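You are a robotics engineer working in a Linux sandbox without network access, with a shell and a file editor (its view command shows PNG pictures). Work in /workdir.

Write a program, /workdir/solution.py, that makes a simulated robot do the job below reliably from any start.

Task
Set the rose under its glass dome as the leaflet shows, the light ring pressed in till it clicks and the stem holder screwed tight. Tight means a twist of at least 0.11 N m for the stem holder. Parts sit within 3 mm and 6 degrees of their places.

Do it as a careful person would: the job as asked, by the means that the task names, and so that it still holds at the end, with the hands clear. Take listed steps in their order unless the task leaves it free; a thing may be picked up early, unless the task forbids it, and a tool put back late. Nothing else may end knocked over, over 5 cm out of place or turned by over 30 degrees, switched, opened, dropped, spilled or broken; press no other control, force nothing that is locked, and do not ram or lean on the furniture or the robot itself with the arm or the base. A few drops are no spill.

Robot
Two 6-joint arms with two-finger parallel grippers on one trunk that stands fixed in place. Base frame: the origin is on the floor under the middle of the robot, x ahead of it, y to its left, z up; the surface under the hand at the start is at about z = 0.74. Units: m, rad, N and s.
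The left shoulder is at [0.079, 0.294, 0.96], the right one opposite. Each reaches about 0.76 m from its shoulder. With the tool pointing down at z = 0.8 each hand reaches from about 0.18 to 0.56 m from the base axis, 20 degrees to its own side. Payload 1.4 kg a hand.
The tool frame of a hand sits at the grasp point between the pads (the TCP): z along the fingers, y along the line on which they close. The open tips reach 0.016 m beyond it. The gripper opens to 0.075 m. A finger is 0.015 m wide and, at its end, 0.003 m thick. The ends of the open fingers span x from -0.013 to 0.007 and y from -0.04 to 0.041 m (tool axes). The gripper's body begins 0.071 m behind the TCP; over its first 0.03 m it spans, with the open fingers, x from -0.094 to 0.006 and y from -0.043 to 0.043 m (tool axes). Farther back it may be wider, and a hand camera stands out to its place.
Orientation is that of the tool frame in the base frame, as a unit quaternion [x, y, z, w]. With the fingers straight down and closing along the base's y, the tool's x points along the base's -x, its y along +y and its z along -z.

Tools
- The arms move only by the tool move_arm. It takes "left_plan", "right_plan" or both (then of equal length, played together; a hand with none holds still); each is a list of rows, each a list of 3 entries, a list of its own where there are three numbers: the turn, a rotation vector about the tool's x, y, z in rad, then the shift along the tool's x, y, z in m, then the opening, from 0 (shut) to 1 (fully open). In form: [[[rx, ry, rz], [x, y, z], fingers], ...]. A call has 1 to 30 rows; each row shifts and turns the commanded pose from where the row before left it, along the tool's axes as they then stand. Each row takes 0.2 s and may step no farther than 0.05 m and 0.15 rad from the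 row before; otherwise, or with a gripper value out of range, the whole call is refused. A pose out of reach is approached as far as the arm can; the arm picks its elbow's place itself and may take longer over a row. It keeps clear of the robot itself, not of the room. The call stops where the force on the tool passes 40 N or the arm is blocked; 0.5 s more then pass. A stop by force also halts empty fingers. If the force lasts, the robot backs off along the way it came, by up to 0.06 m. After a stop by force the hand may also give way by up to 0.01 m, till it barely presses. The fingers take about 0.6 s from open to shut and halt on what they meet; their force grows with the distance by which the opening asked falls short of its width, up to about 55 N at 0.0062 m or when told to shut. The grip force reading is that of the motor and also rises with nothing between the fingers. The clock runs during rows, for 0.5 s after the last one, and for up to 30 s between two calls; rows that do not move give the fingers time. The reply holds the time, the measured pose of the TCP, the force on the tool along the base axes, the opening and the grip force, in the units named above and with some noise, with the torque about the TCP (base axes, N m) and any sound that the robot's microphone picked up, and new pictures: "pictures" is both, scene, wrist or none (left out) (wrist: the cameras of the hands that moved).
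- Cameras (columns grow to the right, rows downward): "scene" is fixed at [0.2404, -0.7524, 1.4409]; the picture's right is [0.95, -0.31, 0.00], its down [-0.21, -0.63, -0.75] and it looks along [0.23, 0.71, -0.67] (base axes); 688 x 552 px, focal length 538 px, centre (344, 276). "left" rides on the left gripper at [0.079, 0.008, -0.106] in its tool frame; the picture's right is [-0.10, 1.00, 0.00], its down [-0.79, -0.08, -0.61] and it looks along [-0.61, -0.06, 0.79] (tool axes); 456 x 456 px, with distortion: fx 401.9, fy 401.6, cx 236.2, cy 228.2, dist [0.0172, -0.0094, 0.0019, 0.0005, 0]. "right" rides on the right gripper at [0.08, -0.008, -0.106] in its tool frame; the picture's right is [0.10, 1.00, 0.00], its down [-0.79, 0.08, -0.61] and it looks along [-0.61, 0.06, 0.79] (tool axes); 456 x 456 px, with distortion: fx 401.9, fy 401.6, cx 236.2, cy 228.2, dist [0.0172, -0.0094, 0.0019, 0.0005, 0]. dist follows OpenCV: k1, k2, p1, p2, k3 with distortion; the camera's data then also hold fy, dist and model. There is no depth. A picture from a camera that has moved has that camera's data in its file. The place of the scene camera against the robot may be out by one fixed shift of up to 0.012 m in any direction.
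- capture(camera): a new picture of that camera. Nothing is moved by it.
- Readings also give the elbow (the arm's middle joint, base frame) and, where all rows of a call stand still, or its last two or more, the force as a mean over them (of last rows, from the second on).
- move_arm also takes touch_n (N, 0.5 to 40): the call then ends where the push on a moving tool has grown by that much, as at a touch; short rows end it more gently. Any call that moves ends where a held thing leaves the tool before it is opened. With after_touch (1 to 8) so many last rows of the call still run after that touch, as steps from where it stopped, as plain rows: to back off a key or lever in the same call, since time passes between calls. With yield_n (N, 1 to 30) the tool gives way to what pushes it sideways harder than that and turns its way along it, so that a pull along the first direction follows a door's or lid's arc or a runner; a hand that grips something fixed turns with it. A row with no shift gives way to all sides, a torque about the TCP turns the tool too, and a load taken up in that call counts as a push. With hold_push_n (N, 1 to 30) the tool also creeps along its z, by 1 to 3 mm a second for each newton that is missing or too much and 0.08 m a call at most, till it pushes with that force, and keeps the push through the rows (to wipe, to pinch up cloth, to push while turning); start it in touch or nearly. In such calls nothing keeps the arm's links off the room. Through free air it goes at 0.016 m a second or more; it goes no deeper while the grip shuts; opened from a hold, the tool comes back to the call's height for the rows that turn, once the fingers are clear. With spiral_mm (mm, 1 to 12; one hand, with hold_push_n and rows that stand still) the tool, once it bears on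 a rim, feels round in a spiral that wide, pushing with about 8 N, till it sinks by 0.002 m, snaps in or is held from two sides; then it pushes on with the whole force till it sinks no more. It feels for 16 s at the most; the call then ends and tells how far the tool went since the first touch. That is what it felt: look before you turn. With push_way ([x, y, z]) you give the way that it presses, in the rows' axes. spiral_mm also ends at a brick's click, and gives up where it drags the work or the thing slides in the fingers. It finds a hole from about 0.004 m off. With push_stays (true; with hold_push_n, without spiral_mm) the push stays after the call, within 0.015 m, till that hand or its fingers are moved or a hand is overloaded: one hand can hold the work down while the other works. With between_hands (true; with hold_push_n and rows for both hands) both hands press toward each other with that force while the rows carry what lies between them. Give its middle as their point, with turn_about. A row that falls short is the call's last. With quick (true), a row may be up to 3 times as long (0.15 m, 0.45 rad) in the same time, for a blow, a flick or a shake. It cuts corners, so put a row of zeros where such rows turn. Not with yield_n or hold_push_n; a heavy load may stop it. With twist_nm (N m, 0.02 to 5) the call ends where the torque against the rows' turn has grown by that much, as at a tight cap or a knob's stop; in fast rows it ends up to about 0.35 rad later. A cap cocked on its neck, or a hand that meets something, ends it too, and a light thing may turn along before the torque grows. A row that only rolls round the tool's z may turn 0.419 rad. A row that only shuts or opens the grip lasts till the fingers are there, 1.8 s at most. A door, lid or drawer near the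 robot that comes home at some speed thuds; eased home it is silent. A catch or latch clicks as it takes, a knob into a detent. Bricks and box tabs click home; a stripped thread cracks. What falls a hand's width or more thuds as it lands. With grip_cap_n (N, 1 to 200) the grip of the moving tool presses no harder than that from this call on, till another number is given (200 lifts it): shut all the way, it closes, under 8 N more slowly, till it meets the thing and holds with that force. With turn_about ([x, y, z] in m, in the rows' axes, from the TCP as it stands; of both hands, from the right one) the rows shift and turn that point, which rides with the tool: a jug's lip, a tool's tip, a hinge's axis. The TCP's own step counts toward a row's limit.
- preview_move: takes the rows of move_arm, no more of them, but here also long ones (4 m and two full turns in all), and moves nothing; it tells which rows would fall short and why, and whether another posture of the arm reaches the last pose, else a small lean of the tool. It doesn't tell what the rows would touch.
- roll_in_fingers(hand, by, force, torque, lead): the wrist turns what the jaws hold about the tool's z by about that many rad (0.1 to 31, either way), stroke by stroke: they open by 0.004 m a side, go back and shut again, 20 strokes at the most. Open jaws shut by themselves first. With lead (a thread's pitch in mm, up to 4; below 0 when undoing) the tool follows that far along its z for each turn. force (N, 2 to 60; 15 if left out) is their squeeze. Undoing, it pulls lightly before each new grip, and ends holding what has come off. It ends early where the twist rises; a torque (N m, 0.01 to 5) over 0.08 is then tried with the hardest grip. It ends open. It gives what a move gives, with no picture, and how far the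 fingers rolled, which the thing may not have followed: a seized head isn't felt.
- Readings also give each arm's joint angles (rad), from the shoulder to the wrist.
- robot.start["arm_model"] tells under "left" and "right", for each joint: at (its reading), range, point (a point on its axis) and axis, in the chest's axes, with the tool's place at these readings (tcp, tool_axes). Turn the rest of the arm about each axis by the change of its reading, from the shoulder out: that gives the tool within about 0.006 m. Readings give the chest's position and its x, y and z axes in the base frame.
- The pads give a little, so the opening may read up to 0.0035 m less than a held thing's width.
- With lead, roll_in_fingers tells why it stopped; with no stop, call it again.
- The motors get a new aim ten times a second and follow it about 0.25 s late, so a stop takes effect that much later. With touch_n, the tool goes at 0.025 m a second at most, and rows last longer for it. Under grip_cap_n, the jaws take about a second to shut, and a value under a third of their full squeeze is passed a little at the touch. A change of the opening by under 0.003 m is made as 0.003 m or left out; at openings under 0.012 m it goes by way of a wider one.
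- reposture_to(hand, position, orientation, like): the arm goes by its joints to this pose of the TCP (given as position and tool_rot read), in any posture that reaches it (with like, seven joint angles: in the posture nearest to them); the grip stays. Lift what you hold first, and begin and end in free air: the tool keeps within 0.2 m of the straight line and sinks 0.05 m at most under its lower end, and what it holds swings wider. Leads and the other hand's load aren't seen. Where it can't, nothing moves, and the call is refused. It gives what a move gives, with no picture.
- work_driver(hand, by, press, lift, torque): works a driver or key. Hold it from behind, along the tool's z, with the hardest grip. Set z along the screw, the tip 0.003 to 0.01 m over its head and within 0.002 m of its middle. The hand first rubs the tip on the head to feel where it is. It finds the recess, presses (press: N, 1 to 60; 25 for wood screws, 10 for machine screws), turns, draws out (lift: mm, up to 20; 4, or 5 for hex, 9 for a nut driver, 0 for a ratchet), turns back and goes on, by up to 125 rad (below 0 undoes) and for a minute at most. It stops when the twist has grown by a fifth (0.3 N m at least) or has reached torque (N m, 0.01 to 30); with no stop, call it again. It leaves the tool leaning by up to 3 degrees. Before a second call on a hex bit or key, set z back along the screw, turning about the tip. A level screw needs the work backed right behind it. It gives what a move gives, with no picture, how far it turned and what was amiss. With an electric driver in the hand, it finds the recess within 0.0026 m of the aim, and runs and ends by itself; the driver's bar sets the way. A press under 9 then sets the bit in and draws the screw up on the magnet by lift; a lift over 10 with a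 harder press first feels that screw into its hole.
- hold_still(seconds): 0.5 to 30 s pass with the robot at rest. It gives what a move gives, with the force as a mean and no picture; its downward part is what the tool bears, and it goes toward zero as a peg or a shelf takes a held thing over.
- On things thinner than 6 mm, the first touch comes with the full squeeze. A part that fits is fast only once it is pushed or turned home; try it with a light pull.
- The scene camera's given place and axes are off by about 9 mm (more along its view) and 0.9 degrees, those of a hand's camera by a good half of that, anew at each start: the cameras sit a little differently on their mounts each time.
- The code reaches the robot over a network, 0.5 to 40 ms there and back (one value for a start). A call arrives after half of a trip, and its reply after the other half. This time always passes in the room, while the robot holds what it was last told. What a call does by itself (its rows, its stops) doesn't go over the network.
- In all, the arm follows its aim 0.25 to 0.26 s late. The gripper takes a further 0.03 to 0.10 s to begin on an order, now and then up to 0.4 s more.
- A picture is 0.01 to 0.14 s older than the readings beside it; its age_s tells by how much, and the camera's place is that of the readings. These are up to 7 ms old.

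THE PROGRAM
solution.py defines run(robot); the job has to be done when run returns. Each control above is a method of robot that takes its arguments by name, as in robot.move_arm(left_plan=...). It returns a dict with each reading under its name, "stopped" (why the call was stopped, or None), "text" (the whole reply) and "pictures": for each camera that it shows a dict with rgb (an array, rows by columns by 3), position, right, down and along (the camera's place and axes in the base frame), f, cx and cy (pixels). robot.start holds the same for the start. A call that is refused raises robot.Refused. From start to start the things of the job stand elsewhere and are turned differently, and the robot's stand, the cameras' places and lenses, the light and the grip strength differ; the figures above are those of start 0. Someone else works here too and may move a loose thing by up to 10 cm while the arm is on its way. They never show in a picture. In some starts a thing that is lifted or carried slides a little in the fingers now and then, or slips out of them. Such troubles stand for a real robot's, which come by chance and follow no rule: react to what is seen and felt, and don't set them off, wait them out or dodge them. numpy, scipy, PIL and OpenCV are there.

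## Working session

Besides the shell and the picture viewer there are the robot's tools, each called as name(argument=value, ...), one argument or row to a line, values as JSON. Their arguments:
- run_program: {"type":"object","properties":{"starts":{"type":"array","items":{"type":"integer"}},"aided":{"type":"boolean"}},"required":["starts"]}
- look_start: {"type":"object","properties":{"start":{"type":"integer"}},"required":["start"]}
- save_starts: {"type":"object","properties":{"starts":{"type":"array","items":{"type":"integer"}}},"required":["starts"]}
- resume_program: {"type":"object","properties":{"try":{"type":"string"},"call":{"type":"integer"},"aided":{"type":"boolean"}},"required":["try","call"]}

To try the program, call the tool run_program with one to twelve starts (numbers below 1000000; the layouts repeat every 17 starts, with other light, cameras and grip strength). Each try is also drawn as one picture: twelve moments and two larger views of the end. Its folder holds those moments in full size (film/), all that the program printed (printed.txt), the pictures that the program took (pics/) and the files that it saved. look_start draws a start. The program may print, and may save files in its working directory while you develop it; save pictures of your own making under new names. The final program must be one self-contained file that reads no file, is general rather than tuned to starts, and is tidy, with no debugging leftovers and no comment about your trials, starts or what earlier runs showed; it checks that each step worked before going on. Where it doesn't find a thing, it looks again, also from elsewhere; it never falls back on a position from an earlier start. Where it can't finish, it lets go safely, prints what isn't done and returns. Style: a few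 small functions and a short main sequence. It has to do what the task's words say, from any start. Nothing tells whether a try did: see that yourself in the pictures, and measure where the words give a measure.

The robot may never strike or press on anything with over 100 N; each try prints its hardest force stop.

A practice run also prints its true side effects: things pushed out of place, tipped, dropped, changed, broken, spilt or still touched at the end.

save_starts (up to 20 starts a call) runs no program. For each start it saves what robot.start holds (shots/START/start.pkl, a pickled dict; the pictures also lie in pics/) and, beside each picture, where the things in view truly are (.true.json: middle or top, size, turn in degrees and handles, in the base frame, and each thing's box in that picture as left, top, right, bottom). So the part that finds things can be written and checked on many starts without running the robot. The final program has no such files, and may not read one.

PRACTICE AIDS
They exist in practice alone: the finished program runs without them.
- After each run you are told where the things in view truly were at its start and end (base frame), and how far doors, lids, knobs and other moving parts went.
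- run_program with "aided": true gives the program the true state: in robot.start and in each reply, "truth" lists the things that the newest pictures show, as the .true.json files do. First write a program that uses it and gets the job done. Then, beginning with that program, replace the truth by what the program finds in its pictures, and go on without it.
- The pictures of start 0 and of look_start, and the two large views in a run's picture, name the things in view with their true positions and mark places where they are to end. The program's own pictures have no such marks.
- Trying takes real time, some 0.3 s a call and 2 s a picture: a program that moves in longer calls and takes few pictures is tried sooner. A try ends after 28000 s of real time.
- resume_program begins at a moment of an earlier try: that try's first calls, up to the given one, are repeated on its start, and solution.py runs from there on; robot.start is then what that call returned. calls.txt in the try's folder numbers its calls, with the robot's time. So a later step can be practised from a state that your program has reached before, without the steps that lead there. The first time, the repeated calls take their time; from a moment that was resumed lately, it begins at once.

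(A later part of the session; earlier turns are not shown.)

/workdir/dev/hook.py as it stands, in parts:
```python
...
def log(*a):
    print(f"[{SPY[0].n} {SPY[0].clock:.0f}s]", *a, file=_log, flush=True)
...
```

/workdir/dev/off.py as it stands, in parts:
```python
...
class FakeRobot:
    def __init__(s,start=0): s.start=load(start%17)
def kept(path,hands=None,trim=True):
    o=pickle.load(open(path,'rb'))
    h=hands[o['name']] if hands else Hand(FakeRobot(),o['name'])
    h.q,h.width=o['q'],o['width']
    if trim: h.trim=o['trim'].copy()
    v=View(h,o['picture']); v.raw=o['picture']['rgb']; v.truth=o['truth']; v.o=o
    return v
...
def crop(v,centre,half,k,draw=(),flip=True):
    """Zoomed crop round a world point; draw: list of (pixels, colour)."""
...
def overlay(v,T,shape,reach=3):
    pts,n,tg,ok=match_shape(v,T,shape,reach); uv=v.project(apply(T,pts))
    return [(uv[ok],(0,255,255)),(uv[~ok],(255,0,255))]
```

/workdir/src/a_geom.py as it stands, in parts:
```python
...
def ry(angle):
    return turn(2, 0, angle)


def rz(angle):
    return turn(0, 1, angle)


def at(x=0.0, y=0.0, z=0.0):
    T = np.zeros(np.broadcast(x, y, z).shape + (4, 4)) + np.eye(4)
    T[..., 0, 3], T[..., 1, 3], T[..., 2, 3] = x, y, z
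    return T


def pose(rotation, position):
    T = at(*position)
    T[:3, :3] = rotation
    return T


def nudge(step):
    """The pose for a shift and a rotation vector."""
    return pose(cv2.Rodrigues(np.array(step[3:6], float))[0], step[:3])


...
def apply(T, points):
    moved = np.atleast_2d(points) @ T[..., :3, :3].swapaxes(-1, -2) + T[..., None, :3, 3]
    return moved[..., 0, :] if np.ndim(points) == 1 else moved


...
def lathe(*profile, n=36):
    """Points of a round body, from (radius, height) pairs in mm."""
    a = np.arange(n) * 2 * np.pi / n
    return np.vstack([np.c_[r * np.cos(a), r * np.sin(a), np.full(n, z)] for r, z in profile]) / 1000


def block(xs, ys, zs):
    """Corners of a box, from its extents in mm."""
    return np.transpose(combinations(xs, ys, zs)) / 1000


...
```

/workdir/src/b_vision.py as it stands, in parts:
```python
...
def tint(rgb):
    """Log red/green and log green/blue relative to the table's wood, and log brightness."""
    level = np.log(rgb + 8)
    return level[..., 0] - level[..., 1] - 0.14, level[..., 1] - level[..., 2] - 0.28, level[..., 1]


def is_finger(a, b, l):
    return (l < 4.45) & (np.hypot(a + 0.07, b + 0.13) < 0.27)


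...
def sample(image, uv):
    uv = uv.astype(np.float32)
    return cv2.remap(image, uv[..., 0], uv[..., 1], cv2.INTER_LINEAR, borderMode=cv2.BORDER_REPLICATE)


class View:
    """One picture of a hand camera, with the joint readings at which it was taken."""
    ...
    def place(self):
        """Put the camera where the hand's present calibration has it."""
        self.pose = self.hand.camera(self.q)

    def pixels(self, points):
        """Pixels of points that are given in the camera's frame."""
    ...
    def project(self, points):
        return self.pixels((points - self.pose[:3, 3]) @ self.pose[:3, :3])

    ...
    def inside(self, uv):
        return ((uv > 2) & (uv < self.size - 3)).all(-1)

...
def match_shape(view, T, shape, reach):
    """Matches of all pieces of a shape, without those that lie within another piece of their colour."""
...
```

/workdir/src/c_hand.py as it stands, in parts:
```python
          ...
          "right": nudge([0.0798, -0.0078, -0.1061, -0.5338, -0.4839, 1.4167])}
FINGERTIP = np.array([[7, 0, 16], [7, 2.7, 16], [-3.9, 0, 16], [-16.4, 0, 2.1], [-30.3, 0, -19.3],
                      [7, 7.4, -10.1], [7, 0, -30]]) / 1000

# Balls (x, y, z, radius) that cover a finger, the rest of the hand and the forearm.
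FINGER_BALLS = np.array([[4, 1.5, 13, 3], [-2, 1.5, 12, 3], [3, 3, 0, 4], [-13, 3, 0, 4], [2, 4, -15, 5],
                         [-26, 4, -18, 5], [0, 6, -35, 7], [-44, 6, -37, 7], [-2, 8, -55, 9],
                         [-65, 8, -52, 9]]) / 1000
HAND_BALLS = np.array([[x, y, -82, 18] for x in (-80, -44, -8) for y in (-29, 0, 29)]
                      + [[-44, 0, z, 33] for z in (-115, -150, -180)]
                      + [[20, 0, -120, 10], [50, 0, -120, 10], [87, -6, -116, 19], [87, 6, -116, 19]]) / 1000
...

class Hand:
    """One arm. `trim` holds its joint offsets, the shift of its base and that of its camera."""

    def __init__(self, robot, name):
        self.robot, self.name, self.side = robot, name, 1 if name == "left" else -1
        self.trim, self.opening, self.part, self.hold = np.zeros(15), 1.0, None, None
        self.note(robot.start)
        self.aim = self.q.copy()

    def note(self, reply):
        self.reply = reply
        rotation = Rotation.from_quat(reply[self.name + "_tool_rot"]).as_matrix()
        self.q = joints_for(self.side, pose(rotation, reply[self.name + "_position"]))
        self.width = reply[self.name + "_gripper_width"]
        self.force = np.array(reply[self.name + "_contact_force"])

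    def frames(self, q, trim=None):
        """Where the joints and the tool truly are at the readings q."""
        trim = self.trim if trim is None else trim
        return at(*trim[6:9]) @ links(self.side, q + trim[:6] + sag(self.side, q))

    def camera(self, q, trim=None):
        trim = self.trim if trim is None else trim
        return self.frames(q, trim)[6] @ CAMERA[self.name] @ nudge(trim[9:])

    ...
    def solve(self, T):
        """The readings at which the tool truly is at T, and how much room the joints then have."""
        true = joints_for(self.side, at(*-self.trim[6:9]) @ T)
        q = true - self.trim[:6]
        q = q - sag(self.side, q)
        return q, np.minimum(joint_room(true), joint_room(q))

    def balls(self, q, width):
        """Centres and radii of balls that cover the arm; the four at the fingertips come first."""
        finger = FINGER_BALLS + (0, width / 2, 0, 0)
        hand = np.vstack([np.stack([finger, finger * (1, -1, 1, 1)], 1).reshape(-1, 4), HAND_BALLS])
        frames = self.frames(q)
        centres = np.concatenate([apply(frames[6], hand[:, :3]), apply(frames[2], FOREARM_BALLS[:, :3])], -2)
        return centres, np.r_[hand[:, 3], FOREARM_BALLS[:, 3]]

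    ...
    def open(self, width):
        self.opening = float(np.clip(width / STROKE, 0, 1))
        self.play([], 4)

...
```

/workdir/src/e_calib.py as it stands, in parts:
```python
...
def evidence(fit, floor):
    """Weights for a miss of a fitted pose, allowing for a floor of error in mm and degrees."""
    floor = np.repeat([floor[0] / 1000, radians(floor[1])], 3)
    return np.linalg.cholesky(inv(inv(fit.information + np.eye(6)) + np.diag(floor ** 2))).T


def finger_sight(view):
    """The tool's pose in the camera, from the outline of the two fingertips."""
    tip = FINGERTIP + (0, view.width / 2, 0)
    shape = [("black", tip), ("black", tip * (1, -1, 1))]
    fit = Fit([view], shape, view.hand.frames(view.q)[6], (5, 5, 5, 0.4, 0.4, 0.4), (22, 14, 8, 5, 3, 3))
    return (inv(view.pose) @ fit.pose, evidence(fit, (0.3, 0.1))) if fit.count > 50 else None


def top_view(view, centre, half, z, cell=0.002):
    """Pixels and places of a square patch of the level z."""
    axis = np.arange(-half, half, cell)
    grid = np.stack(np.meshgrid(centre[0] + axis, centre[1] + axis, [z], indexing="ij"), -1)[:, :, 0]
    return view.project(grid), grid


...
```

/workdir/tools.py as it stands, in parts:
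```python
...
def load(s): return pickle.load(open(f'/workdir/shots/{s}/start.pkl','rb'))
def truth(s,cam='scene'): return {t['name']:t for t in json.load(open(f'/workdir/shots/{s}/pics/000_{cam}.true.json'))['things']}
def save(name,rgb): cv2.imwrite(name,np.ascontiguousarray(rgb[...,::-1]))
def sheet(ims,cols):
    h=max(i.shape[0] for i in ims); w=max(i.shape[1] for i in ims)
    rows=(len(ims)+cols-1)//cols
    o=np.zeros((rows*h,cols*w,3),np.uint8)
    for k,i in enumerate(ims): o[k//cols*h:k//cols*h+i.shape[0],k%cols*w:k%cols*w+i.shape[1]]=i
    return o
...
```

```bash
cd /workdir && cat > dev/shapefit.py <<'E'
exec(open('/workdir/dev/off.py').read())
from scipy.optimize import least_squares
def shapefit(items, make, p0, spread, vs=(.0012,.0012,.0012), reaches=(8,5,4,3,3)):
    """items: list of (view, guess pose). make(p)->shape with fixed topology. Each view gets own small shift."""
    p=np.array(p0,float); spread=np.array(spread,float); sh=np.zeros((len(items),3)); 
    for reach in reaches:
        data=[]
        shape=make(p)
        for i,(v,T) in enumerate(items):
            Ti=at(*sh[i])@(T(p) if callable(T) else T)
            pts,n,tg,ok=match_shape(v,Ti,shape,reach); pts,n,tg=pts[ok],n[ok],tg[ok]
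            allc=np.vstack([c for m,c in shape])
            # barycentric on the two nearest collinear corners: approximate by nearest two corners of hull edge
            idx=[];w=[]
            C=inv(v.pose)@Ti; off=0; E=[]
            for m,c in shape:
                hu=cv2.convexHull(v.pixels(apply(C,c)).astype(np.float32),returnPoints=False).ravel()+off
                E+=list(zip(hu,np.roll(hu,-1))); off+=len(c)
            E=np.array(E); A,B=allc[E[:,0]],allc[E[:,1]]
            t=np.clip(((pts[:,None]-A)*(B-A)).sum(-1)/(((B-A)**2).sum(-1)+1e-18),0,1)
            k=norm(pts[:,None]-A-t[...,None]*(B-A),axis=-1).argmin(1)
            data.append((E[k],t[np.arange(len(k)),k],n,tg))
        def res(x):
            pp=x[:len(p)]; s=x[len(p):].reshape(-1,3)/1e3; allc=np.vstack([c for m,c in make(pp)]); out=[(pp-p0)/spread,(s/vs).ravel()]
            for (v,T),(E,t,n,tg),si in zip(items,data,s):
                P=allc[E[:,0]]*(1-t[:,None])+allc[E[:,1]]*t[:,None]
                out.append(((v.project(apply(at(*si)@(T(pp) if callable(T) else T),P))-tg)*n).sum(1)*.7)
            return np.concatenate(out)
        r=least_squares(res,np.r_[p,sh.ravel()*1e3],loss='soft_l1',f_scale=.7,max_nfev=15)
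        p,sh=r.x[:len(p)],r.x[len(p):].reshape(-1,3)/1e3
    e=r.fun[len(p)+sh.size:]/.7
    print(p,'n',len(e),'mad',round(np.median(np.abs(e))*1.48,2),'shift rms',np.sqrt((sh**2).mean(0))*1e3)
    return p,[at(*s)@(T(p) if callable(T) else T) for s,(v,T) in zip(sh,items)]
E
cat > tmp/t3.py <<'E'
exec(open('/workdir/dev/shapefit.py').read())
d='/workdir/runs/006_start6/'
V=lambda n:[kept(f) for f in sorted(glob.glob(d+n+'[0-9].pkl'))]
ims=[]
def show(vs,Ts,shape,half,ks):
    for k in ks: ims.append(crop(vs[k],apply(Ts[k],np.vstack([c for m,c in shape]).mean(0)),half,150/half,overlay(vs[k],Ts[k],shape)))
vs=V('holder'); c=vs[0].truth['stem holder']['centre']
mk=lambda p:[('brass',lathe((p[0],0),(p[0],p[1]))),('brass',lathe((p[2],p[1]),(p[2],p[3])))]
T=lambda p:at(c[0]+p[4]/1e3,c[1]+p[5]/1e3,.7512+p[6]/1e3)@rz(radians(-8+p[7]))@ry(radians(105.3+p[8]))@at(z=-.017)
p,Ts=shapefit([(v,T) for v in vs],mk,[13,12,7,34,0,-4,0,0,0],[2,2,2,2,5,5,3,5,2],reaches=(14,8,5,3,3)); show(vs,Ts,mk(p),50,[0,1,5])
vs=V('cushion'); c=vs[0].truth['moss cushion']['centre']
mk=lambda p:[('green',lathe((p[0],0),(p[1],p[2]),(p[3],24)))]
T=lambda p:at(c[0]+p[4]/1e3,c[1]+p[5]/1e3,.74+p[6]/1e3)
p,Ts=shapefit([(v,T) for v in vs],mk,[18.5,18.5,20,15,0,-4,0],[2,2,2,2,5,5,3],reaches=(14,8,5,3,3)); show(vs,Ts,mk(p),55,[0,3])
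vs=V('sprig'); c=vs[0].truth['leaf sprig']['centre']
def leaf(b,t,w,zm,k):
    b,t=np.array(b),np.array(t); s=np.array([-(t-b)[1],(t-b)[0],0]); s=s/norm(s)
    return np.array([b+(t-b)*u+s*w*h*sg+[0,0,zm*h] for u,h in ((0,.3),(.15,.75),(k,1),(.6,.85),(.8,.48),(1,0.01)) for sg in(1,-1)])/1e3
def mk(p):
    L=[leaf((p[2],p[3],p[4]),p[5:8],p[8],p[9],.38),leaf((p[10],p[11],p[12]),p[13:16],p[16],p[17],.38)]
    return [('green',lathe((p[0],0),(p[0],p[1])))]+[('green',l*(s,s,1)) for l in L for s in(1,-1)]
T=lambda p:at(c[0]+p[18]/1e3,c[1]+p[19]/1e3,.74+p[20]/1e3)@rz(radians(-159))
p,Ts=shapefit([(v,T) for v in vs],mk,[10,15,11,3,3,34,15,6,8,0,11,-3,3,34,-15,6,8,0,0,-4,0],[1,.3,2,2,2,5,5,5,2,2,2,2,2,5,5,5,2,2,5,5,2],reaches=(14,10,8,5,3,3)); show(vs,Ts,mk(p),75,[0,1,2,3,4])
save('/workdir/tmp/a.png',sheet(ims,5))
E
python tmp/t3.py
```

```text
[12.91 10.73  6.76 33.85 -2.26 -2.98  0.36  0.26 -1.15] n 460 mad 0.31 shift rms [0.53 0.61 0.36]
[18.87 18.89 20.14 15.24  0.08 -2.72  0.48] n 500 mad 0.18 shift rms [0.37 1.33 0.3 ]
[ 10.56  14.83   9.45   4.27   2.17  35.69  15.95   6.8   10.34   1.44   9.4   -3.95   0.99  35.8  -15.74   5.58  10.2    2.09   0.38  -4.31  -1.03] n 612 mad 0.37 shift rms [0.63 1.06 0.41]
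```

View /workdir/tmp/a.png

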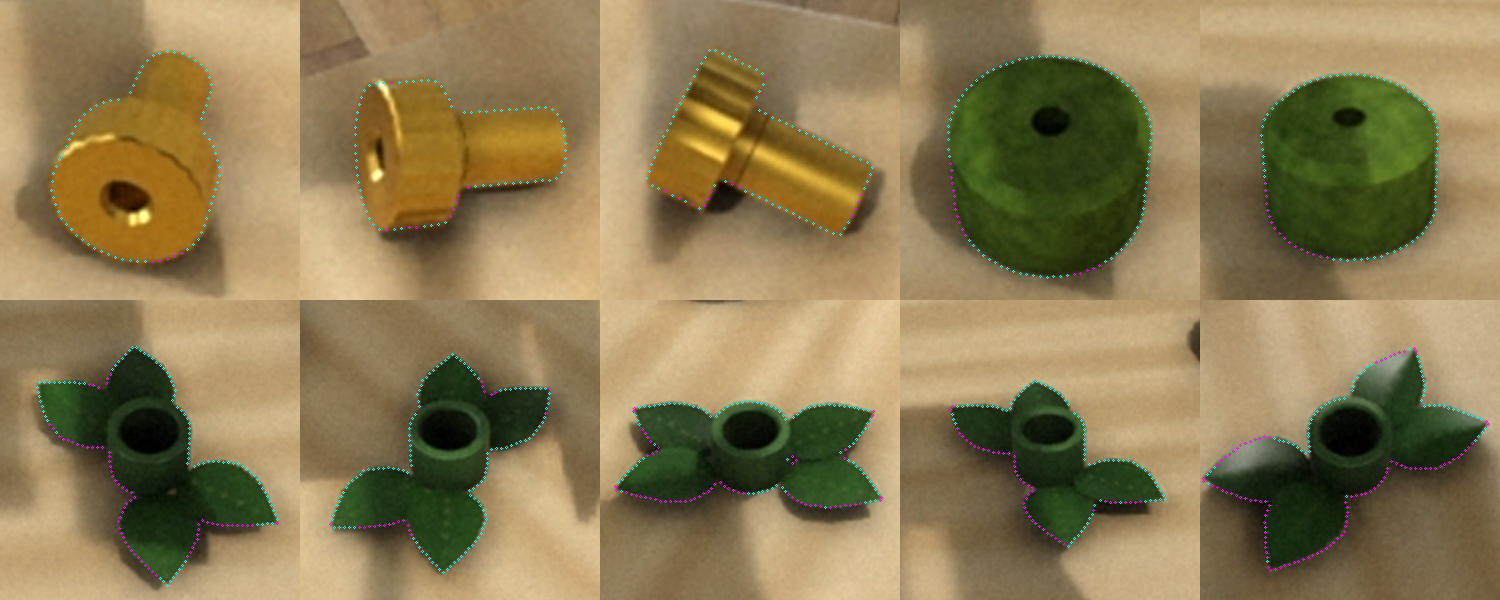

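```bash
cd /workdir
cat > tmp/t4.py <<'E'
exec(open('/workdir/dev/off.py').read())
ims=[]
FIN=np.vstack([FINGERTIP,np.array([[-70,0,-66],[7,0,-66],[7,19,-40],[7,19,-66],[-70,12,-66]])/1e3])
BODY=block((-94,-20),(-60,60),(-100,-66))
for run,s,name in (('004_start6',6,'left'),('004_start1',1,'right')):
    h=Hand(FakeRobot(s),name)
    for k in (0,3,6):
        o=pickle.load(open(f'/workdir/runs/{run}/f{k}.pkl','rb')); h.note(o['arm']); v=View(h,o['pictures'][name])
        if k==0:
            C,_=finger_sight(v)
        im=np.clip(o['pictures'][name]['rgb'].astype(float)**.7*5.5,0,255).astype(np.uint8)
        for P,col in (((FIN+(0,h.width/2,0)),(255,0,0)),((FIN+(0,h.width/2,0))*(1,-1,1),(0,255,0)),(BODY,(0,0,255))):
            uv=v.pixels(apply(C,P)); cv2.polylines(im,[cv2.convexHull(uv.astype(np.int32))],True,col,1)
        ims.append(im[::-1,::-1])
save('/workdir/tmp/a.png',sheet(ims,3))
E
python tmp/t4.py
```

```text
(no output)
```

View /workdir/tmp/a.png

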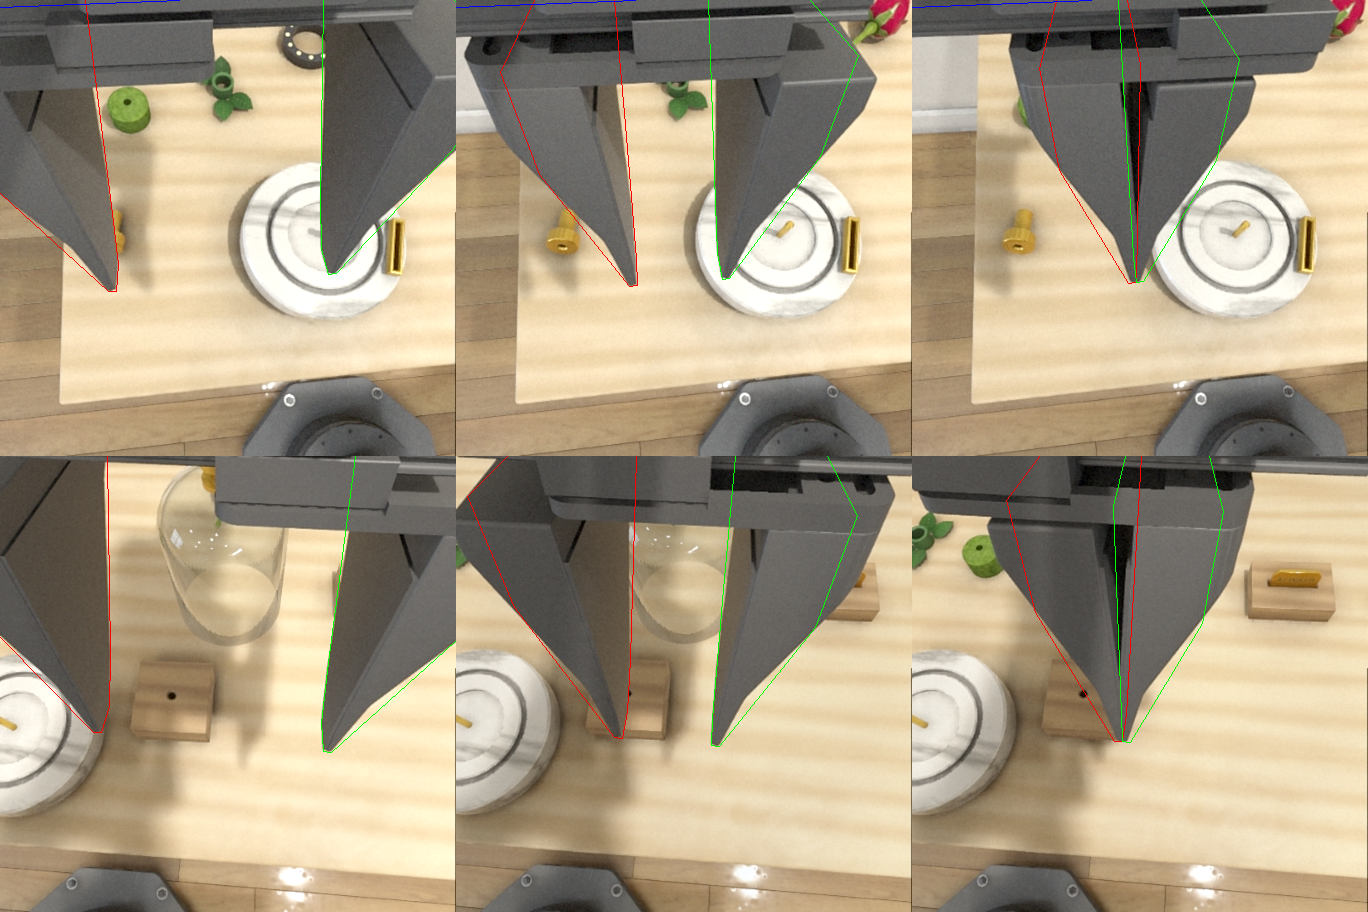

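```bash
cd /workdir && cat >> dev/off.py <<'E'
def survey(s,run='007'):
    d=f'/workdir/runs/{run}_start{s}'; T,start=pickle.load(open(d+'/truth.pkl','rb')); trims,place=pickle.load(open(d+'/trim.pkl','rb'))
    r=FakeRobot(); r.start=start; hands={n:Hand(r,n) for n in('left','right')}
    for n in hands: hands[n].trim=trims[n]
    fs=[f for p in ('sl','cl','sr','cr') for f in sorted(glob.glob(d+f'/{p}[0-9].pkl'))]
    return [kept(f,hands,False) for f in fs],T,np.r_[np.array(place[:2])-T['marble plinth']['centre'][:2],0]
def best_views(vs,P,n=3):
    """Views that show the points clear of the fingers, nearest first."""
    out=[]
    for v in vs:
        uv=v.project(P); dark=is_finger(*tint(sample(v.rgb,uv[None])))[0]
        if v.inside(uv).all() and (uv[:,1]<360).all() and ((uv[:,1]<170)|(np.abs(uv[:,0]-236)<90)).all(): out.append((norm(v.pose[:3,3]-P.mean(0)),v))
    return [v for d,v in sorted(out,key=lambda x:x[0])[:n]]
E
cat > tmp/t5.py <<'E'
exec(open('/workdir/dev/off.py').read())
A,B,C=[],[],[]
for s in (0,1,2,3,4,5,8,10):
    vs,T,off=survey(s)
    c=np.array(T['glass dome']['centre'])+off
    for v in best_views(vs,c+np.array([[0,0,.08],[0,0,-.08]]),1): A.append(crop(v,c+(0,0,.015),150,1.25))
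    c=np.array(T['rose head']['centre'])+off
    for v in best_views(vs,c+block((-35,35),(-35,35),(0,)),1): B.append(crop(v,c,75,2.5))
    c=np.array(T['name plate']['centre'])+off
    for v in best_views(vs,c+block((-25,25),(-25,25),(0,)),1): C.append(crop(v,c,62.5,3))
print(len(A),len(B),len(C))
save('/workdir/tmp/a.png',sheet(A[:4]+B[:4]+C[:4],4))
E
python tmp/t5.py
```

```text
8 6 6
```

View /workdir/tmp/a.png

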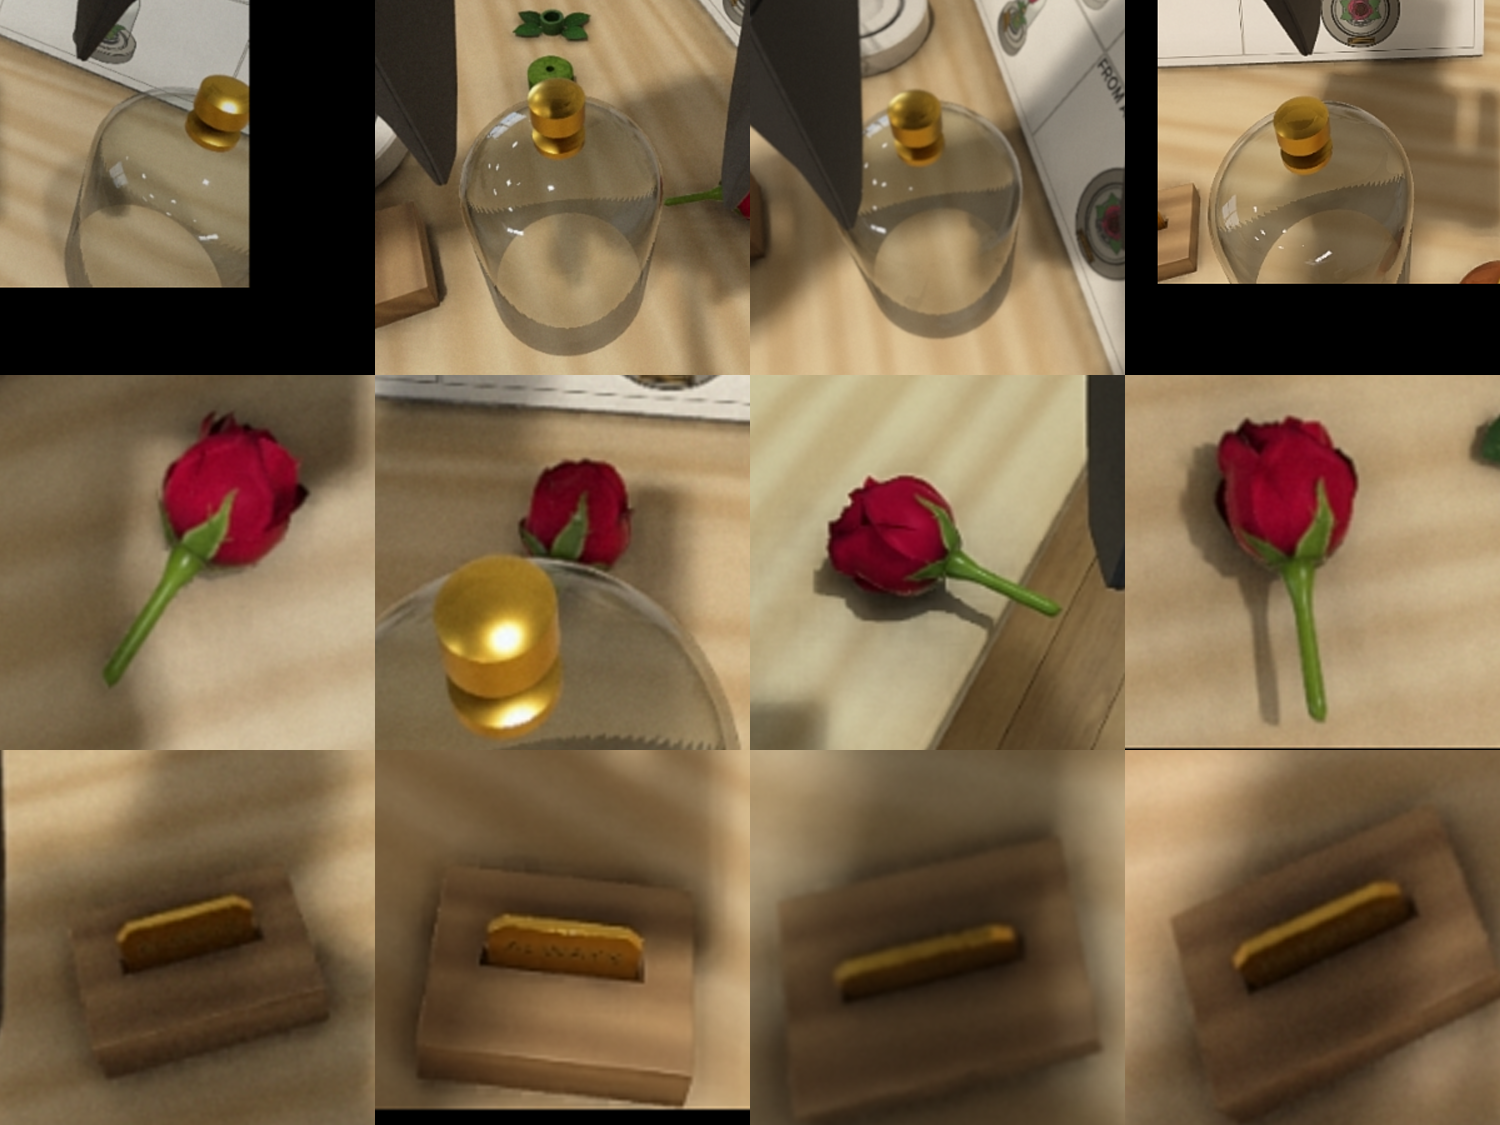

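```bash
cd /workdir && cat > src/b_vision.py <<'E'
# ---------------------------------------------------------------- pictures

def tint(rgb):
    """Log red/green and log green/blue relative to the table's wood, and log brightness."""
    level = np.log(rgb + 8)
    return level[..., 0] - level[..., 1] - 0.14, level[..., 1] - level[..., 2] - 0.28, level[..., 1]


# For each material: a score that is high on it, and the score at which it begins.
MATERIALS = {
    "brass": (lambda a, b, l: b + 2 * np.minimum(a, 0) - 2 * np.maximum(a - 0.35, 0), 0.36),
    "green": (lambda a, b, l: 0.15 * np.minimum(b, 0.8) - a, 0.22),
    "red": (lambda a, b, l: a - 0.5 * b, 0.4),
    "marble": (lambda a, b, l: -b - np.maximum(4.4 - l, 0), 0.1),
    "black": (lambda a, b, l: 0.5 * (4.6 - l) - np.hypot(a + 0.14, b + 0.28), -0.08),
    "finger": (lambda a, b, l: 5 - l, 0.5),
}


def sample(image, uv):
    flat = uv.reshape(-1, 2).astype(np.float32)
    rows = np.resize(flat, (len(flat) // 256 + 1, 256, 2))
    values = cv2.remap(image, rows, None, cv2.INTER_LINEAR, borderMode=cv2.BORDER_REPLICATE)
    return values.reshape(-1, *image.shape[2:])[:len(flat)].reshape(uv.shape[:-1] + image.shape[2:])


def fill(image, points, value):
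    cv2.fillConvexPoly(image, cv2.convexHull(np.round(np.clip(points, -2e4, 2e4)).astype(np.int32)), value)


def disc(radius):
    return cv2.getStructuringElement(cv2.MORPH_ELLIPSE, (2 * radius + 1,) * 2)


class View:
    """One picture of a hand camera, with the state of both arms when it was taken."""

    def __init__(self, hand, picture):
        self.hand, self.q, self.width = hand, hand.q, hand.width
        self.arms = [(arm, arm.q, arm.width) for arm in (hand, hand.other)]
        self.focal = np.array([picture["f"], picture.get("fy", picture["f"])])
        self.centre = np.array([picture["cx"], picture["cy"]]) - 0.5
        self.lens = np.array(picture.get("dist", np.zeros(5)), float)
        self.rgb = cv2.GaussianBlur(picture["rgb"].astype(np.float32), (0, 0), 0.7)
        self.size = np.array(self.rgb.shape[1::-1])
        self.place()

    def place(self):
        """Put the camera where the present calibration has it, and mask the robot."""
        self.pose = self.hand.camera(self.q)
        self.clear = np.ones(self.rgb.shape[:2], np.float32)
        self.clear[int(self.project(apply(self.hand.frames(self.q)[6], (7e-3, 0, -0.062)))[1]):] = 0
        for arm, q, width in self.arms:
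            pieces = [apply(arm.frames(q)[6], finger) for finger in both_fingers(FINGER, width)]
            if arm is not self.hand:
                pieces += [centre + radius * BALL for centre, radius in zip(*arm.balls(q, width)) if radius > 0.0095]
            for piece in pieces:
                if ((piece - self.pose[:3, 3]) @ self.pose[:3, 2]).min() > 0.02:
                    fill(self.clear, self.project(piece), 0)
        self.clear = cv2.erode(self.clear, disc(2), borderValue=0)

    def pixels(self, points):
        """Pixels of points that are given in the camera's frame."""
        xy = points[..., :2] / np.maximum(points[..., 2:], 1e-3)
        x, y = xy[..., 0], xy[..., 1]
        r = np.minimum(x * x + y * y, 1.5)
        k1, k2, p1, p2 = self.lens[:4]
        skew = np.stack([2 * p1 * x * y + p2 * (r + 2 * x * x), p1 * (r + 2 * y * y) + 2 * p2 * x * y], -1)
        return (xy * (1 + k1 * r + k2 * r * r)[..., None] + skew) * self.focal + self.centre

    def project(self, points):
        return self.pixels((points - self.pose[:3, 3]) @ self.pose[:3, :3])

    def sees(self, uv):
        return sample(self.clear, uv) > 0.5

    def shows(self, material):
        score, threshold = MATERIALS[material]
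        return (score(*tint(self.rgb)) > threshold).astype(np.float32)


# ---------------------------------------------------------------- fitting shapes to pictures

def outline(view, C, corners, gap):
    """Points along the outline of a convex piece at pose C in the camera, with their normals."""
    uv = view.pixels(apply(C, corners))
    first = cv2.convexHull(uv.astype(np.float32), returnPoints=False).ravel()
    second = np.roll(first, -1)
    edge = uv[second] - uv[first]
    length = norm(edge, axis=1) + 1e-9
    run = np.r_[0, np.cumsum(length)]
    along = np.arange(gap / 2, run[-1], max(gap, run[-1] / 200))
    k = np.searchsorted(run, along) - 1
    share = ((along - run[k]) / length[k])[:, None]
    points = corners[first[k]] * (1 - share) + corners[second[k]] * share
    return points, np.c_[edge[k, 1], -edge[k, 0]] / length[k, None]


def find_edges(view, uv, normal, material, reach):
    """Offsets along the normals at which the material ends, and which of them are sound."""
    score, threshold = MATERIALS.get(material, (lambda a, b, l: -l, None))
    t = np.arange(-reach - 3, reach + 3.1, 0.5)
    profile = score(*tint(sample(view.rgb, uv[:, None] + normal[:, None] * t[:, None])))
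    if threshold is not None:
        profile = np.clip(profile, threshold - 0.4, threshold + 0.4)
    fall = (profile[:, :-6] - profile[:, 6:]) * np.exp(-0.35 * (t[3:-3] / reach) ** 2)
    rough = t[6:-6][fall[:, 3:-3].argmax(1)]
    across = uv[:, None] + normal[:, None] * (rough[:, None] + np.arange(-3, 3.1, 0.5))[..., None]
    colours = sample(view.rgb, across)
    inner, outer = colours[:, :2].mean(1), colours[:, -2:].mean(1)
    jump = (inner - outer)[:, None]
    cover = np.clip(((colours - outer[:, None]) * jump).sum(-1) / ((jump ** 2).sum(-1) + 1), 0, 1)
    within, beyond = score(*tint(inner)), score(*tint(outer))
    sound = view.sees(across).all(1) & (within - beyond > 0.08)
    if threshold is not None:
        sound &= (within > threshold) & (beyond < threshold)
    if material == "marble":
        sound &= (tint(outer)[1] < 0.2) & (tint(outer)[2] > 4.4)
    return rough + cover.sum(1) / 2 - 3.25, sound


def find_lines(view, uv, normal, width, reach):
    """Offsets along the normals of a dark line on a pale ground, and which of them are sound."""
    def green(offsets):
        return sample(view.rgb, uv[:, None] + normal[:, None] * offsets[..., None])[..., 1] + 8

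    t = np.tile(np.arange(-reach, reach + 0.1, 0.5), (len(uv), 1))
    side = width[:, None] + 1.5
    depth = np.minimum(green(t + side), green(t - side)) * 3 / (green(t) + green(t + side / 4) + green(t - side / 4))
    rough = t[0][depth.argmax(1)]
    across = rough[:, None] + np.linspace(-1, 1, 25) * (side + 0.5)
    level = green(across)
    dip = np.clip(1 - level / np.linspace(level[:, 0], level[:, -1], 25).T, 0, 1)
    dip = np.clip(dip / (dip.max(1, keepdims=True) + 1e-6) - 0.3, 0, 0.4) + 1e-9
    yellow = tint(sample(view.rgb, uv[:, None] + normal[:, None] * across[..., None]))[1].max(1)
    sound = (depth.max(1) > 1.2) & (level[:, [0, -1]].min(1) > 83) & (yellow < 0.2)
    return (dip * across).sum(1) / dip.sum(1), sound & view.sees(uv + normal * rough[:, None])


def match_shape(view, T, shape, reach, behind=()):
    """Visible outline points of a shape, their normals, where the picture has them, and which are sound.

    A shape is a list of convex pieces, each with its material. `behind` lists solids that may hide it.
    """
    C = inv(view.pose) @ T
    hulls = [(kind, corners, cv2.convexHull(view.pixels(apply(C, corners)).astype(np.float32)))
             for kind, corners in shape]
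    covers = [cv2.convexHull(view.project(solid).astype(np.float32)) for solid in behind]
    found = [(np.zeros((0, 3)), np.zeros((0, 2)), np.zeros((0, 2)), np.zeros(0, bool))]
    for material, corners in shape:
        points, normal = outline(view, C, corners, 2.5)
        uv = view.pixels(apply(C, points))
        bare = view.sees(uv)
        for hull in covers + [hull for kind, other, hull in hulls if kind == material and other is not corners]:
            bare[bare] = [cv2.pointPolygonTest(hull, p, True) < -1.5 for p in uv[bare].tolist()]
        points, normal, uv = points[bare], normal[bare], uv[bare]
        if not len(uv):
            continue
        if material == "groove":
            width = np.abs(((view.pixels(apply(C, points * (1.06, 1.06, 1))) - uv) * normal).sum(1))
            offset, sound = find_lines(view, uv, normal, width, reach)
        else:
            offset, sound = find_edges(view, uv, normal, material, reach)
        found.append((points, normal, uv + normal * offset[:, None], sound))
    return [np.concatenate(column) for column in zip(*found)]


class Fit:
    """The pose at which a shape best matches some views.

    `spread` is how far the true pose may be from the guess, in mm and degrees along the guess's axes.
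    `share` is the part of the outline that the pictures confirm, `count` the number of such points.
    """

    def __init__(self, views, shape, guess, spread, reaches=(10, 6, 4, 3), behind=()):
        scale = np.r_[np.array(spread[:3]) / 1000, radians(spread[3:])]
        x = np.zeros(6)
        for reach in reaches:
            matches = [match_shape(view, guess @ nudge(x), shape, reach, behind) for view in views]
            for _ in range(3):
                miss, slope = self.linearise(views, matches, guess, x)
                weight = 0.5 / (1 + (miss / max(0.7, reach / 3)) ** 2)
                self.information = slope.T @ (slope * weight[:, None])
                x = x - np.linalg.solve(self.information + np.diag(scale ** -2.0),
                                        slope.T @ (weight * miss) + x / scale ** 2)
        self.pose = guess @ nudge(x)
        self.count = int((np.abs(miss) < 1.5).sum())
        self.share = self.count / max(1, sum(len(m[0]) for m in matches))

    @staticmethod
    def linearise(views, matches, guess, x):
        poses = guess @ np.array([nudge(x + step) for step in 1e-5 * np.eye(7, 6, -1)])
        misses = np.concatenate([((view.project(apply(poses, points[ok])) - target[ok]) * normal[ok]).sum(-1)
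                                 for view, (points, normal, target, ok) in zip(views, matches)], -1)
        return misses[0], (misses[1:] - misses[0]).T / 1e-5


E
python - <<'E'
s=open('/workdir/src/c_hand.py').read()
a=s.index('FINGERTIP = '); b=s.index('# Balls')
s=s[:a]+'''FINGERTIP = np.array([[7, 0, 16], [7, 2.7, 16], [-3.9, 0, 16], [-16.4, 0, 2.1], [-30.3, 0, -19.3],
                      [7, 7.4, -10.1], [7, 0, -30]]) / 1000
FINGER = np.vstack([FINGERTIP, np.array([[-70, 0, -66], [7, 0, -66], [7, 20, -42], [7, 25, -66]]) / 1000])
BALL = lathe((0, -1), (0.71, -0.71), (1, 0), (0.71, 0.71), (0, 1), n=8) * 1000

'''+s[b:]
s=s.replace('''class Hand:''','''def both_fingers(points, width):
    left = points + np.eye(points.shape[1])[1] * width / 2
    return left, left * (1, -1, 1, 1)[:points.shape[1]]


class Hand:''')
s=s.replace('''        finger = FINGER_BALLS + (0, width / 2, 0, 0)
        hand = np.vstack([np.stack([finger, finger * (1, -1, 1, 1)], 1).reshape(-1, 4), HAND_BALLS])''','''        hand = np.vstack([np.stack(both_fingers(FINGER_BALLS, width), 1).reshape(-1, 4), HAND_BALLS])''')
s=s.replace("self.trim, self.opening, self.part, self.hold = np.zeros(15), 1.0, None, None","self.trim, self.opening, self.other, self.part, self.hold = np.zeros(15), 1.0, None, None, None")
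s=s.replace("[0, 6, -35, 7], [-44, 6, -37, 7], [-2, 8, -55, 9],\n                         [-65, 8, -52, 9]","[-1, 8, -35, 9], [-44, 6, -37, 7], [-2, 16, -55, 9],\n                         [-65, 8, -52, 9]")
open('/workdir/src/c_hand.py','w').write(s)
s=open('/workdir/src/e_calib.py').read()
a=s.index('def finger_sight'); b=s.index('def top_view')
s=s[:a]+'''def finger_sight(view):
    """The tool's pose in the camera, from the outline of the two fingertips."""
    view.clear[:] = 1
    shape = [("finger", tip) for tip in both_fingers(FINGERTIP, view.width)]
    fit = Fit([view], shape, view.hand.frames(view.q)[6], (5, 5, 5, 0.4, 0.4, 0.4), (30, 22, 14, 8, 5, 3, 3))
    view.place()
    return (inv(view.pose) @ fit.pose, evidence(fit, (0.3, 0.1))) if fit.count > 50 else None


'''+s[b:]
open('/workdir/src/e_calib.py','w').write(s)
s=open('/workdir/dev/off.py').read()
s=s.replace('''    h=hands[o['name']] if hands else Hand(FakeRobot(),o['name'])
''','''    hands=hands or pair(FakeRobot()); h=hands[o['name']]
    h.other.q,h.other.width=o.get('other',(np.array([.6*h.other.side,-.3,.4,-.1,0,0]),.075))
    if trim and 'other_trim' in o: h.other.trim=o['other_trim'].copy()
''').replace("def kept(","def pair(r):\n    H={n:Hand(r,n) for n in('left','right')}; H['left'].other,H['right'].other=H['right'],H['left']; return H\ndef kept(")
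s=s.replace("hands={n:Hand(r,n) for n in('left','right')}","hands=pair(r)")
s=s.replace("uv=v.project(P); dark=is_finger(*tint(sample(v.rgb,uv[None])))[0]","uv=v.project(P)").replace("if v.inside(uv).all() and (uv[:,1]<360).all() and ((uv[:,1]<170)|(np.abs(uv[:,0]-236)<90)).all():","if v.sees(uv).all():")
open('/workdir/dev/off.py','w').write(s)
E
cat > tmp/t6.py <<'E'
exec(open('/workdir/dev/shapefit.py').read())
S={s:survey(s) for s in (0,1,2,3,4,5,8,10)}
ims=[]
def show(items,Ts,shape,half,ks):
    for k in ks: ims.append(crop(items[k][0],apply(Ts[k],np.vstack([c for m,c in shape]).mean(0)),half,150/half,overlay(items[k][0],Ts[k],shape)))
def items(name,P,n,base):
    out=[]
    for s,(vs,T,off) in S.items():
        c=np.array(T[name]['centre'])+off
        out+=[(v,at(c[0],c[1],.74)@rz(radians(T[name]['yaw']))@base) for v in best_views(vs,c+P,n)]
    return out
it=items('glass dome',np.array([[0,0,.08],[0,0,-.08]]),2,np.eye(4))
cap=np.linspace(0,1.4,7)
mk=lambda p:[('glass',lathe((p[0],0),*[(p[0]*np.cos(a),p[1]+p[2]*np.sin(a)) for a in cap],n=48)),('brass',lathe((p[3],p[4]),(p[3],p[5]),(p[6],165))),('brass',lathe((p[7],p[8]),(p[7],p[9])))]
p,Ts=shapefit(it,mk,[48,105,36,10,153,163,7,10,141,144],[2,8,8,2,3,2,2,2,3,3],vs=(.002,.002,.0007),reaches=(14,10,8,5,3,3)); show(it,Ts,mk(p),170,[0,2,3,5,8])
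it=items('rose head',block((-35,35),(-35,35),(0,)),2,at(z=.021)@ry(np.pi/2)@at(z=-.0425))
Z=[47,51,57,64,72,79,84]
mk=lambda p:[('red',lathe(*zip(p[:7],Z),n=24)),('green',lathe((p[7],0),(p[8],3),(p[9],36),n=16)),('green',lathe((p[9],36),(p[10],45),n=16))]
for sign in (0,):
    it2=[]
    for v,T in it:
        fs=[Fit([v],mk([8,15,19.5,21,19.5,16,11,1.8,2.8,3,5]),G,(4,4,4,3,3,.1)) for G in (T,T@at(z=.085)@ry(np.pi))]
        k=int(fs[1].count>fs[0].count); print(k,end=''); it2.append((v,fs[k].pose))
p,Ts=shapefit(it2,mk,[8,15,19.5,21,19.5,16,11,1.8,2.8,3,5],[3]*11,vs=(.002,.002,.001)); show(it2,Ts,mk(p),70,[0,2,3,5,8])
it=items('light ring',block((-30,30),(-30,30),(0,)),2,np.eye(4))
mk=lambda p:[('black',lathe((p[0],0),(p[0],p[1]),n=48))]
p,Ts=shapefit(it,mk,[29,12.5],[2,2],vs=(.002,.002,.001)); show(it,Ts,mk(p),60,[0,3,7])
it=items('name plate',block((-25,25),(-25,25),(0,)),2,at(z=.012))
mk=lambda p:[('brass',np.vstack([block((-p[0],p[0]),(-1.5,1.5),(8,p[1])),block((-p[2],p[2]),(-1.5,1.5),(p[3],))]))]
p,Ts=shapefit(it,mk,[20,23,16,27],[2,2,2,1],vs=(.002,.002,.001)); show(it,Ts,mk(p),40,[1,4])
save('/workdir/tmp/a.png',sheet(ims,5))
E
python tmp/t6.py
```

```text
[ 47.83  99.78  41.32  10.57 151.91 162.4    6.97  10.53 137.48 141.46] n 2969 mad 0.92 shift rms [3.44 2.69 2.43]
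1100101001[ 4.12 15.   22.99 25.84 19.5  19.35  7.99  1.8   3.08  2.4   6.7 ] n 242 mad 1.4 shift rms [1.65 2.   1.01]
[29.12 11.74] n 1116 mad 0.38 shift rms [2.27 2.54 5.83]
[20.29 19.36 16.09 29.38] n 577 mad 0.9 shift rms [3.09 2.24 0.58]
```

View /workdir/tmp/a.png

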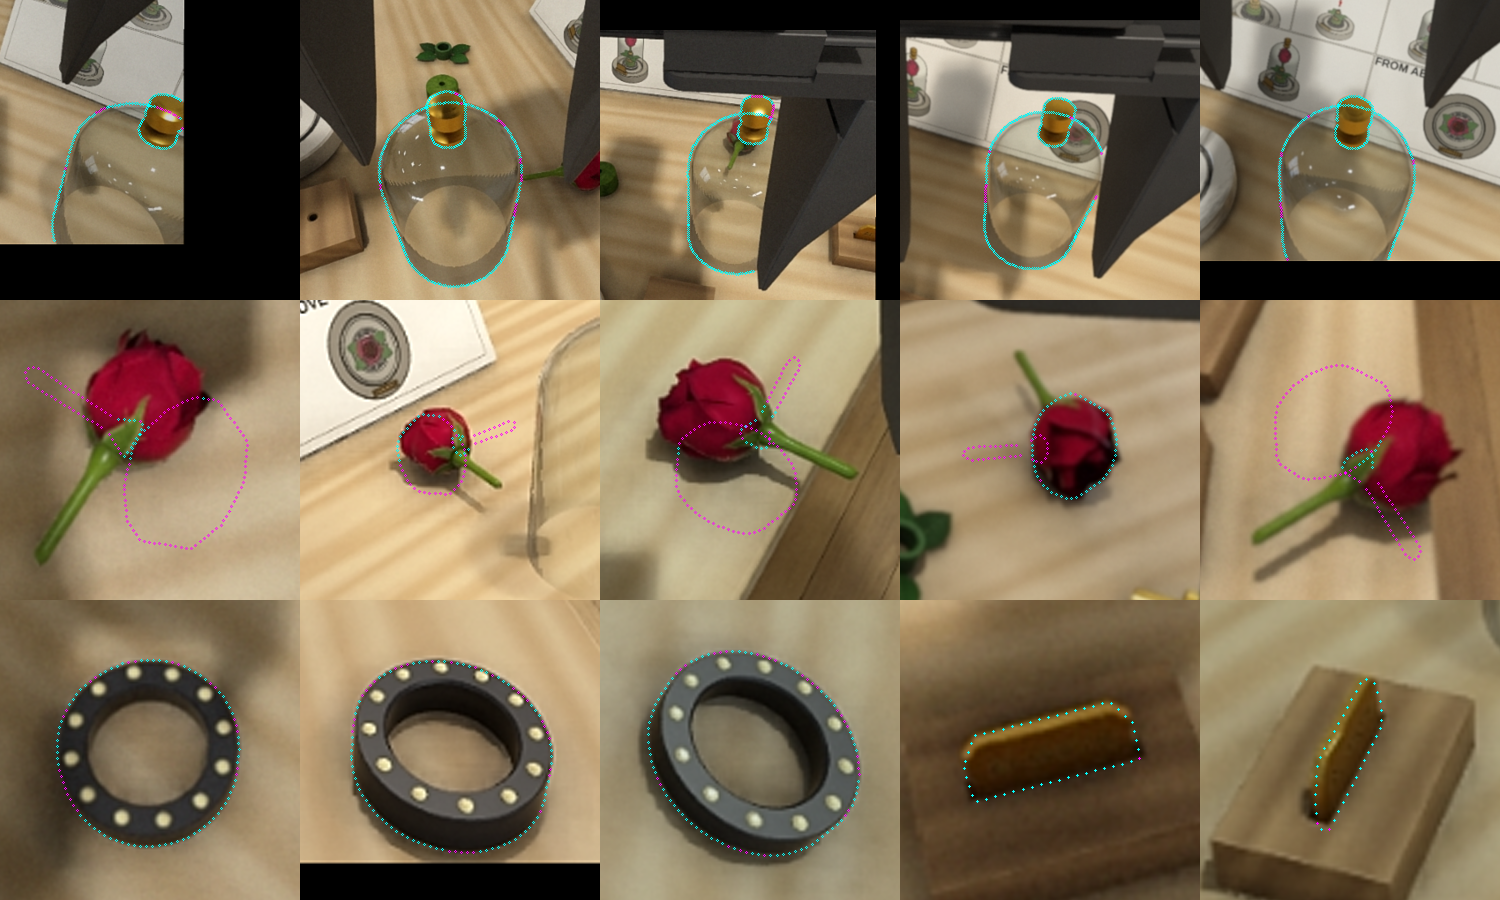

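```bash
cd /workdir && python - <<'E'
s=open('tmp/t6.py').read()
s=s.replace("at(z=.021)@ry(np.pi/2)@at(z=-.0425)","rz(np.pi/2)@at(z=.021)@ry(np.pi/2)@at(z=-.0425)")
s=s.replace("p,Ts=shapefit(it,mk,[48,105,36,10,153,163,7,10,141,144],[2,8,8,2,3,2,2,2,3,3],vs=(.002,.002,.0007),reaches=(14,10,8,5,3,3)); show(it,Ts,mk(p),170,[0,2,3,5,8])","p,Ts=shapefit(it,mk,[48,100,41,10.5,152,162.5,7,10.5,137.5,141.5],[2,8,8,2,3,2,2,2,3,3],vs=(.002,.002,.0007),reaches=(14,10,8,5,3,3)); print(np.array([(T[:3,3]-G[:3,3])*1e3 for (v,G),T in zip(it,Ts)]).T.round(1))")
s=s.replace("show(it,Ts,mk(p),60,[0,3,7])","print(np.array([(T[:3,3]-G[:3,3])*1e3 for (v,G),T in zip(it,Ts)]).T.round(1))")
s=s.replace("(8,p[1])","(p[3],p[1])").replace("(-1.5,1.5),(p[3],))","(-1.5,1.5),(27,))").replace("[20,23,16,27],[2,2,2,1]","[20,23,16,6],[2,2,2,3]").replace("40,[1,4])","40,[1,4,6,8,10]); print(np.array([(T[:3,3]-G[:3,3])*1e3 for (v,G),T in zip(it,Ts)]).T.round(1))")
s=s.replace("Fit([v],mk([8,15,19.5,21,19.5,16,11,1.8,2.8,3,5]),G,(4,4,4,3,3,.1))","Fit([v],mk([8,15,19.5,21,19.5,16,11,1.8,2.8,3,5]),G,(4,4,2,3,3,.1))")
open('tmp/t6.py','w').write(s)
E
python tmp/t6.py
```

```text
[ 47.84  99.57  41.61  10.57 151.9  162.37   6.91  10.53 137.44 141.4 ] n 2968 mad 0.92 shift rms [3.44 2.68 2.43]
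[[ 2.3  2.3  0.4  0.8 -5.  -3.8 -5.7 -5.6 -5.  -1.4 -0.1 -1.1 -0.7 -3.8 -4.3]
 [ 0.5 -0.1 -1.8 -0.9 -2.  -2.2 -3.5 -5.5 -2.6 -4.9 -2.1  0.1 -2.4  1.7 -2.9]
 [-0.6 -4.4 -2.2 -0.5 -0.2  0.8 -0.6 -0.3 -1.3  0.5 -0.6  1.9  0.3  5.6  5. ]]
1111111111[ 8.67 16.05 19.86 21.28 19.37 16.56  9.72  1.02  2.51  2.96  7.74] n 971 mad 0.82 shift rms [2.16 0.38 2.02]
[29.12 11.74] n 1116 mad 0.38 shift rms [2.27 2.54 5.83]
[[  2.2   2.5  -2.9  -1.2   1.3  -0.7   0.5   1.5   3.3   1.   -1.   -4.2  -2.    1.9  -2.2  -3.7]
 [ -3.1   0.9   2.1   3.2   0.7   3.4   1.5   3.6  -2.7   0.    1.8   3.5   1.4   1.3   4.9   0.7]
 [ -0.6   0.7   0.3   0.5   0.2   0.7   0.4   2.4  -0.4  -1.3  -0.4  -2.3   3.7 -16.3 -15.8  -0.1]]
[20.42 17.34 16.03  5.25] n 578 mad 0.88 shift rms [2.58 2.24 0.26]
[[ 0.1 -1.1  2.7 -3.9 -1.6 -6.4 -3.1 -1.9 -0.5 -0.9  0.3  2.3  0.8]
 [-1.7 -0.6  0.9 -2.6 -3.  -1.3 -3.3 -3.4 -1.8 -2.8 -0.8 -3.  -0.9]
 [-0.6 -0.1 -0.2  0.1  0.   0.4  0.2  0.2  0.3  0.1 -0.4  0.1 -0. ]]
```

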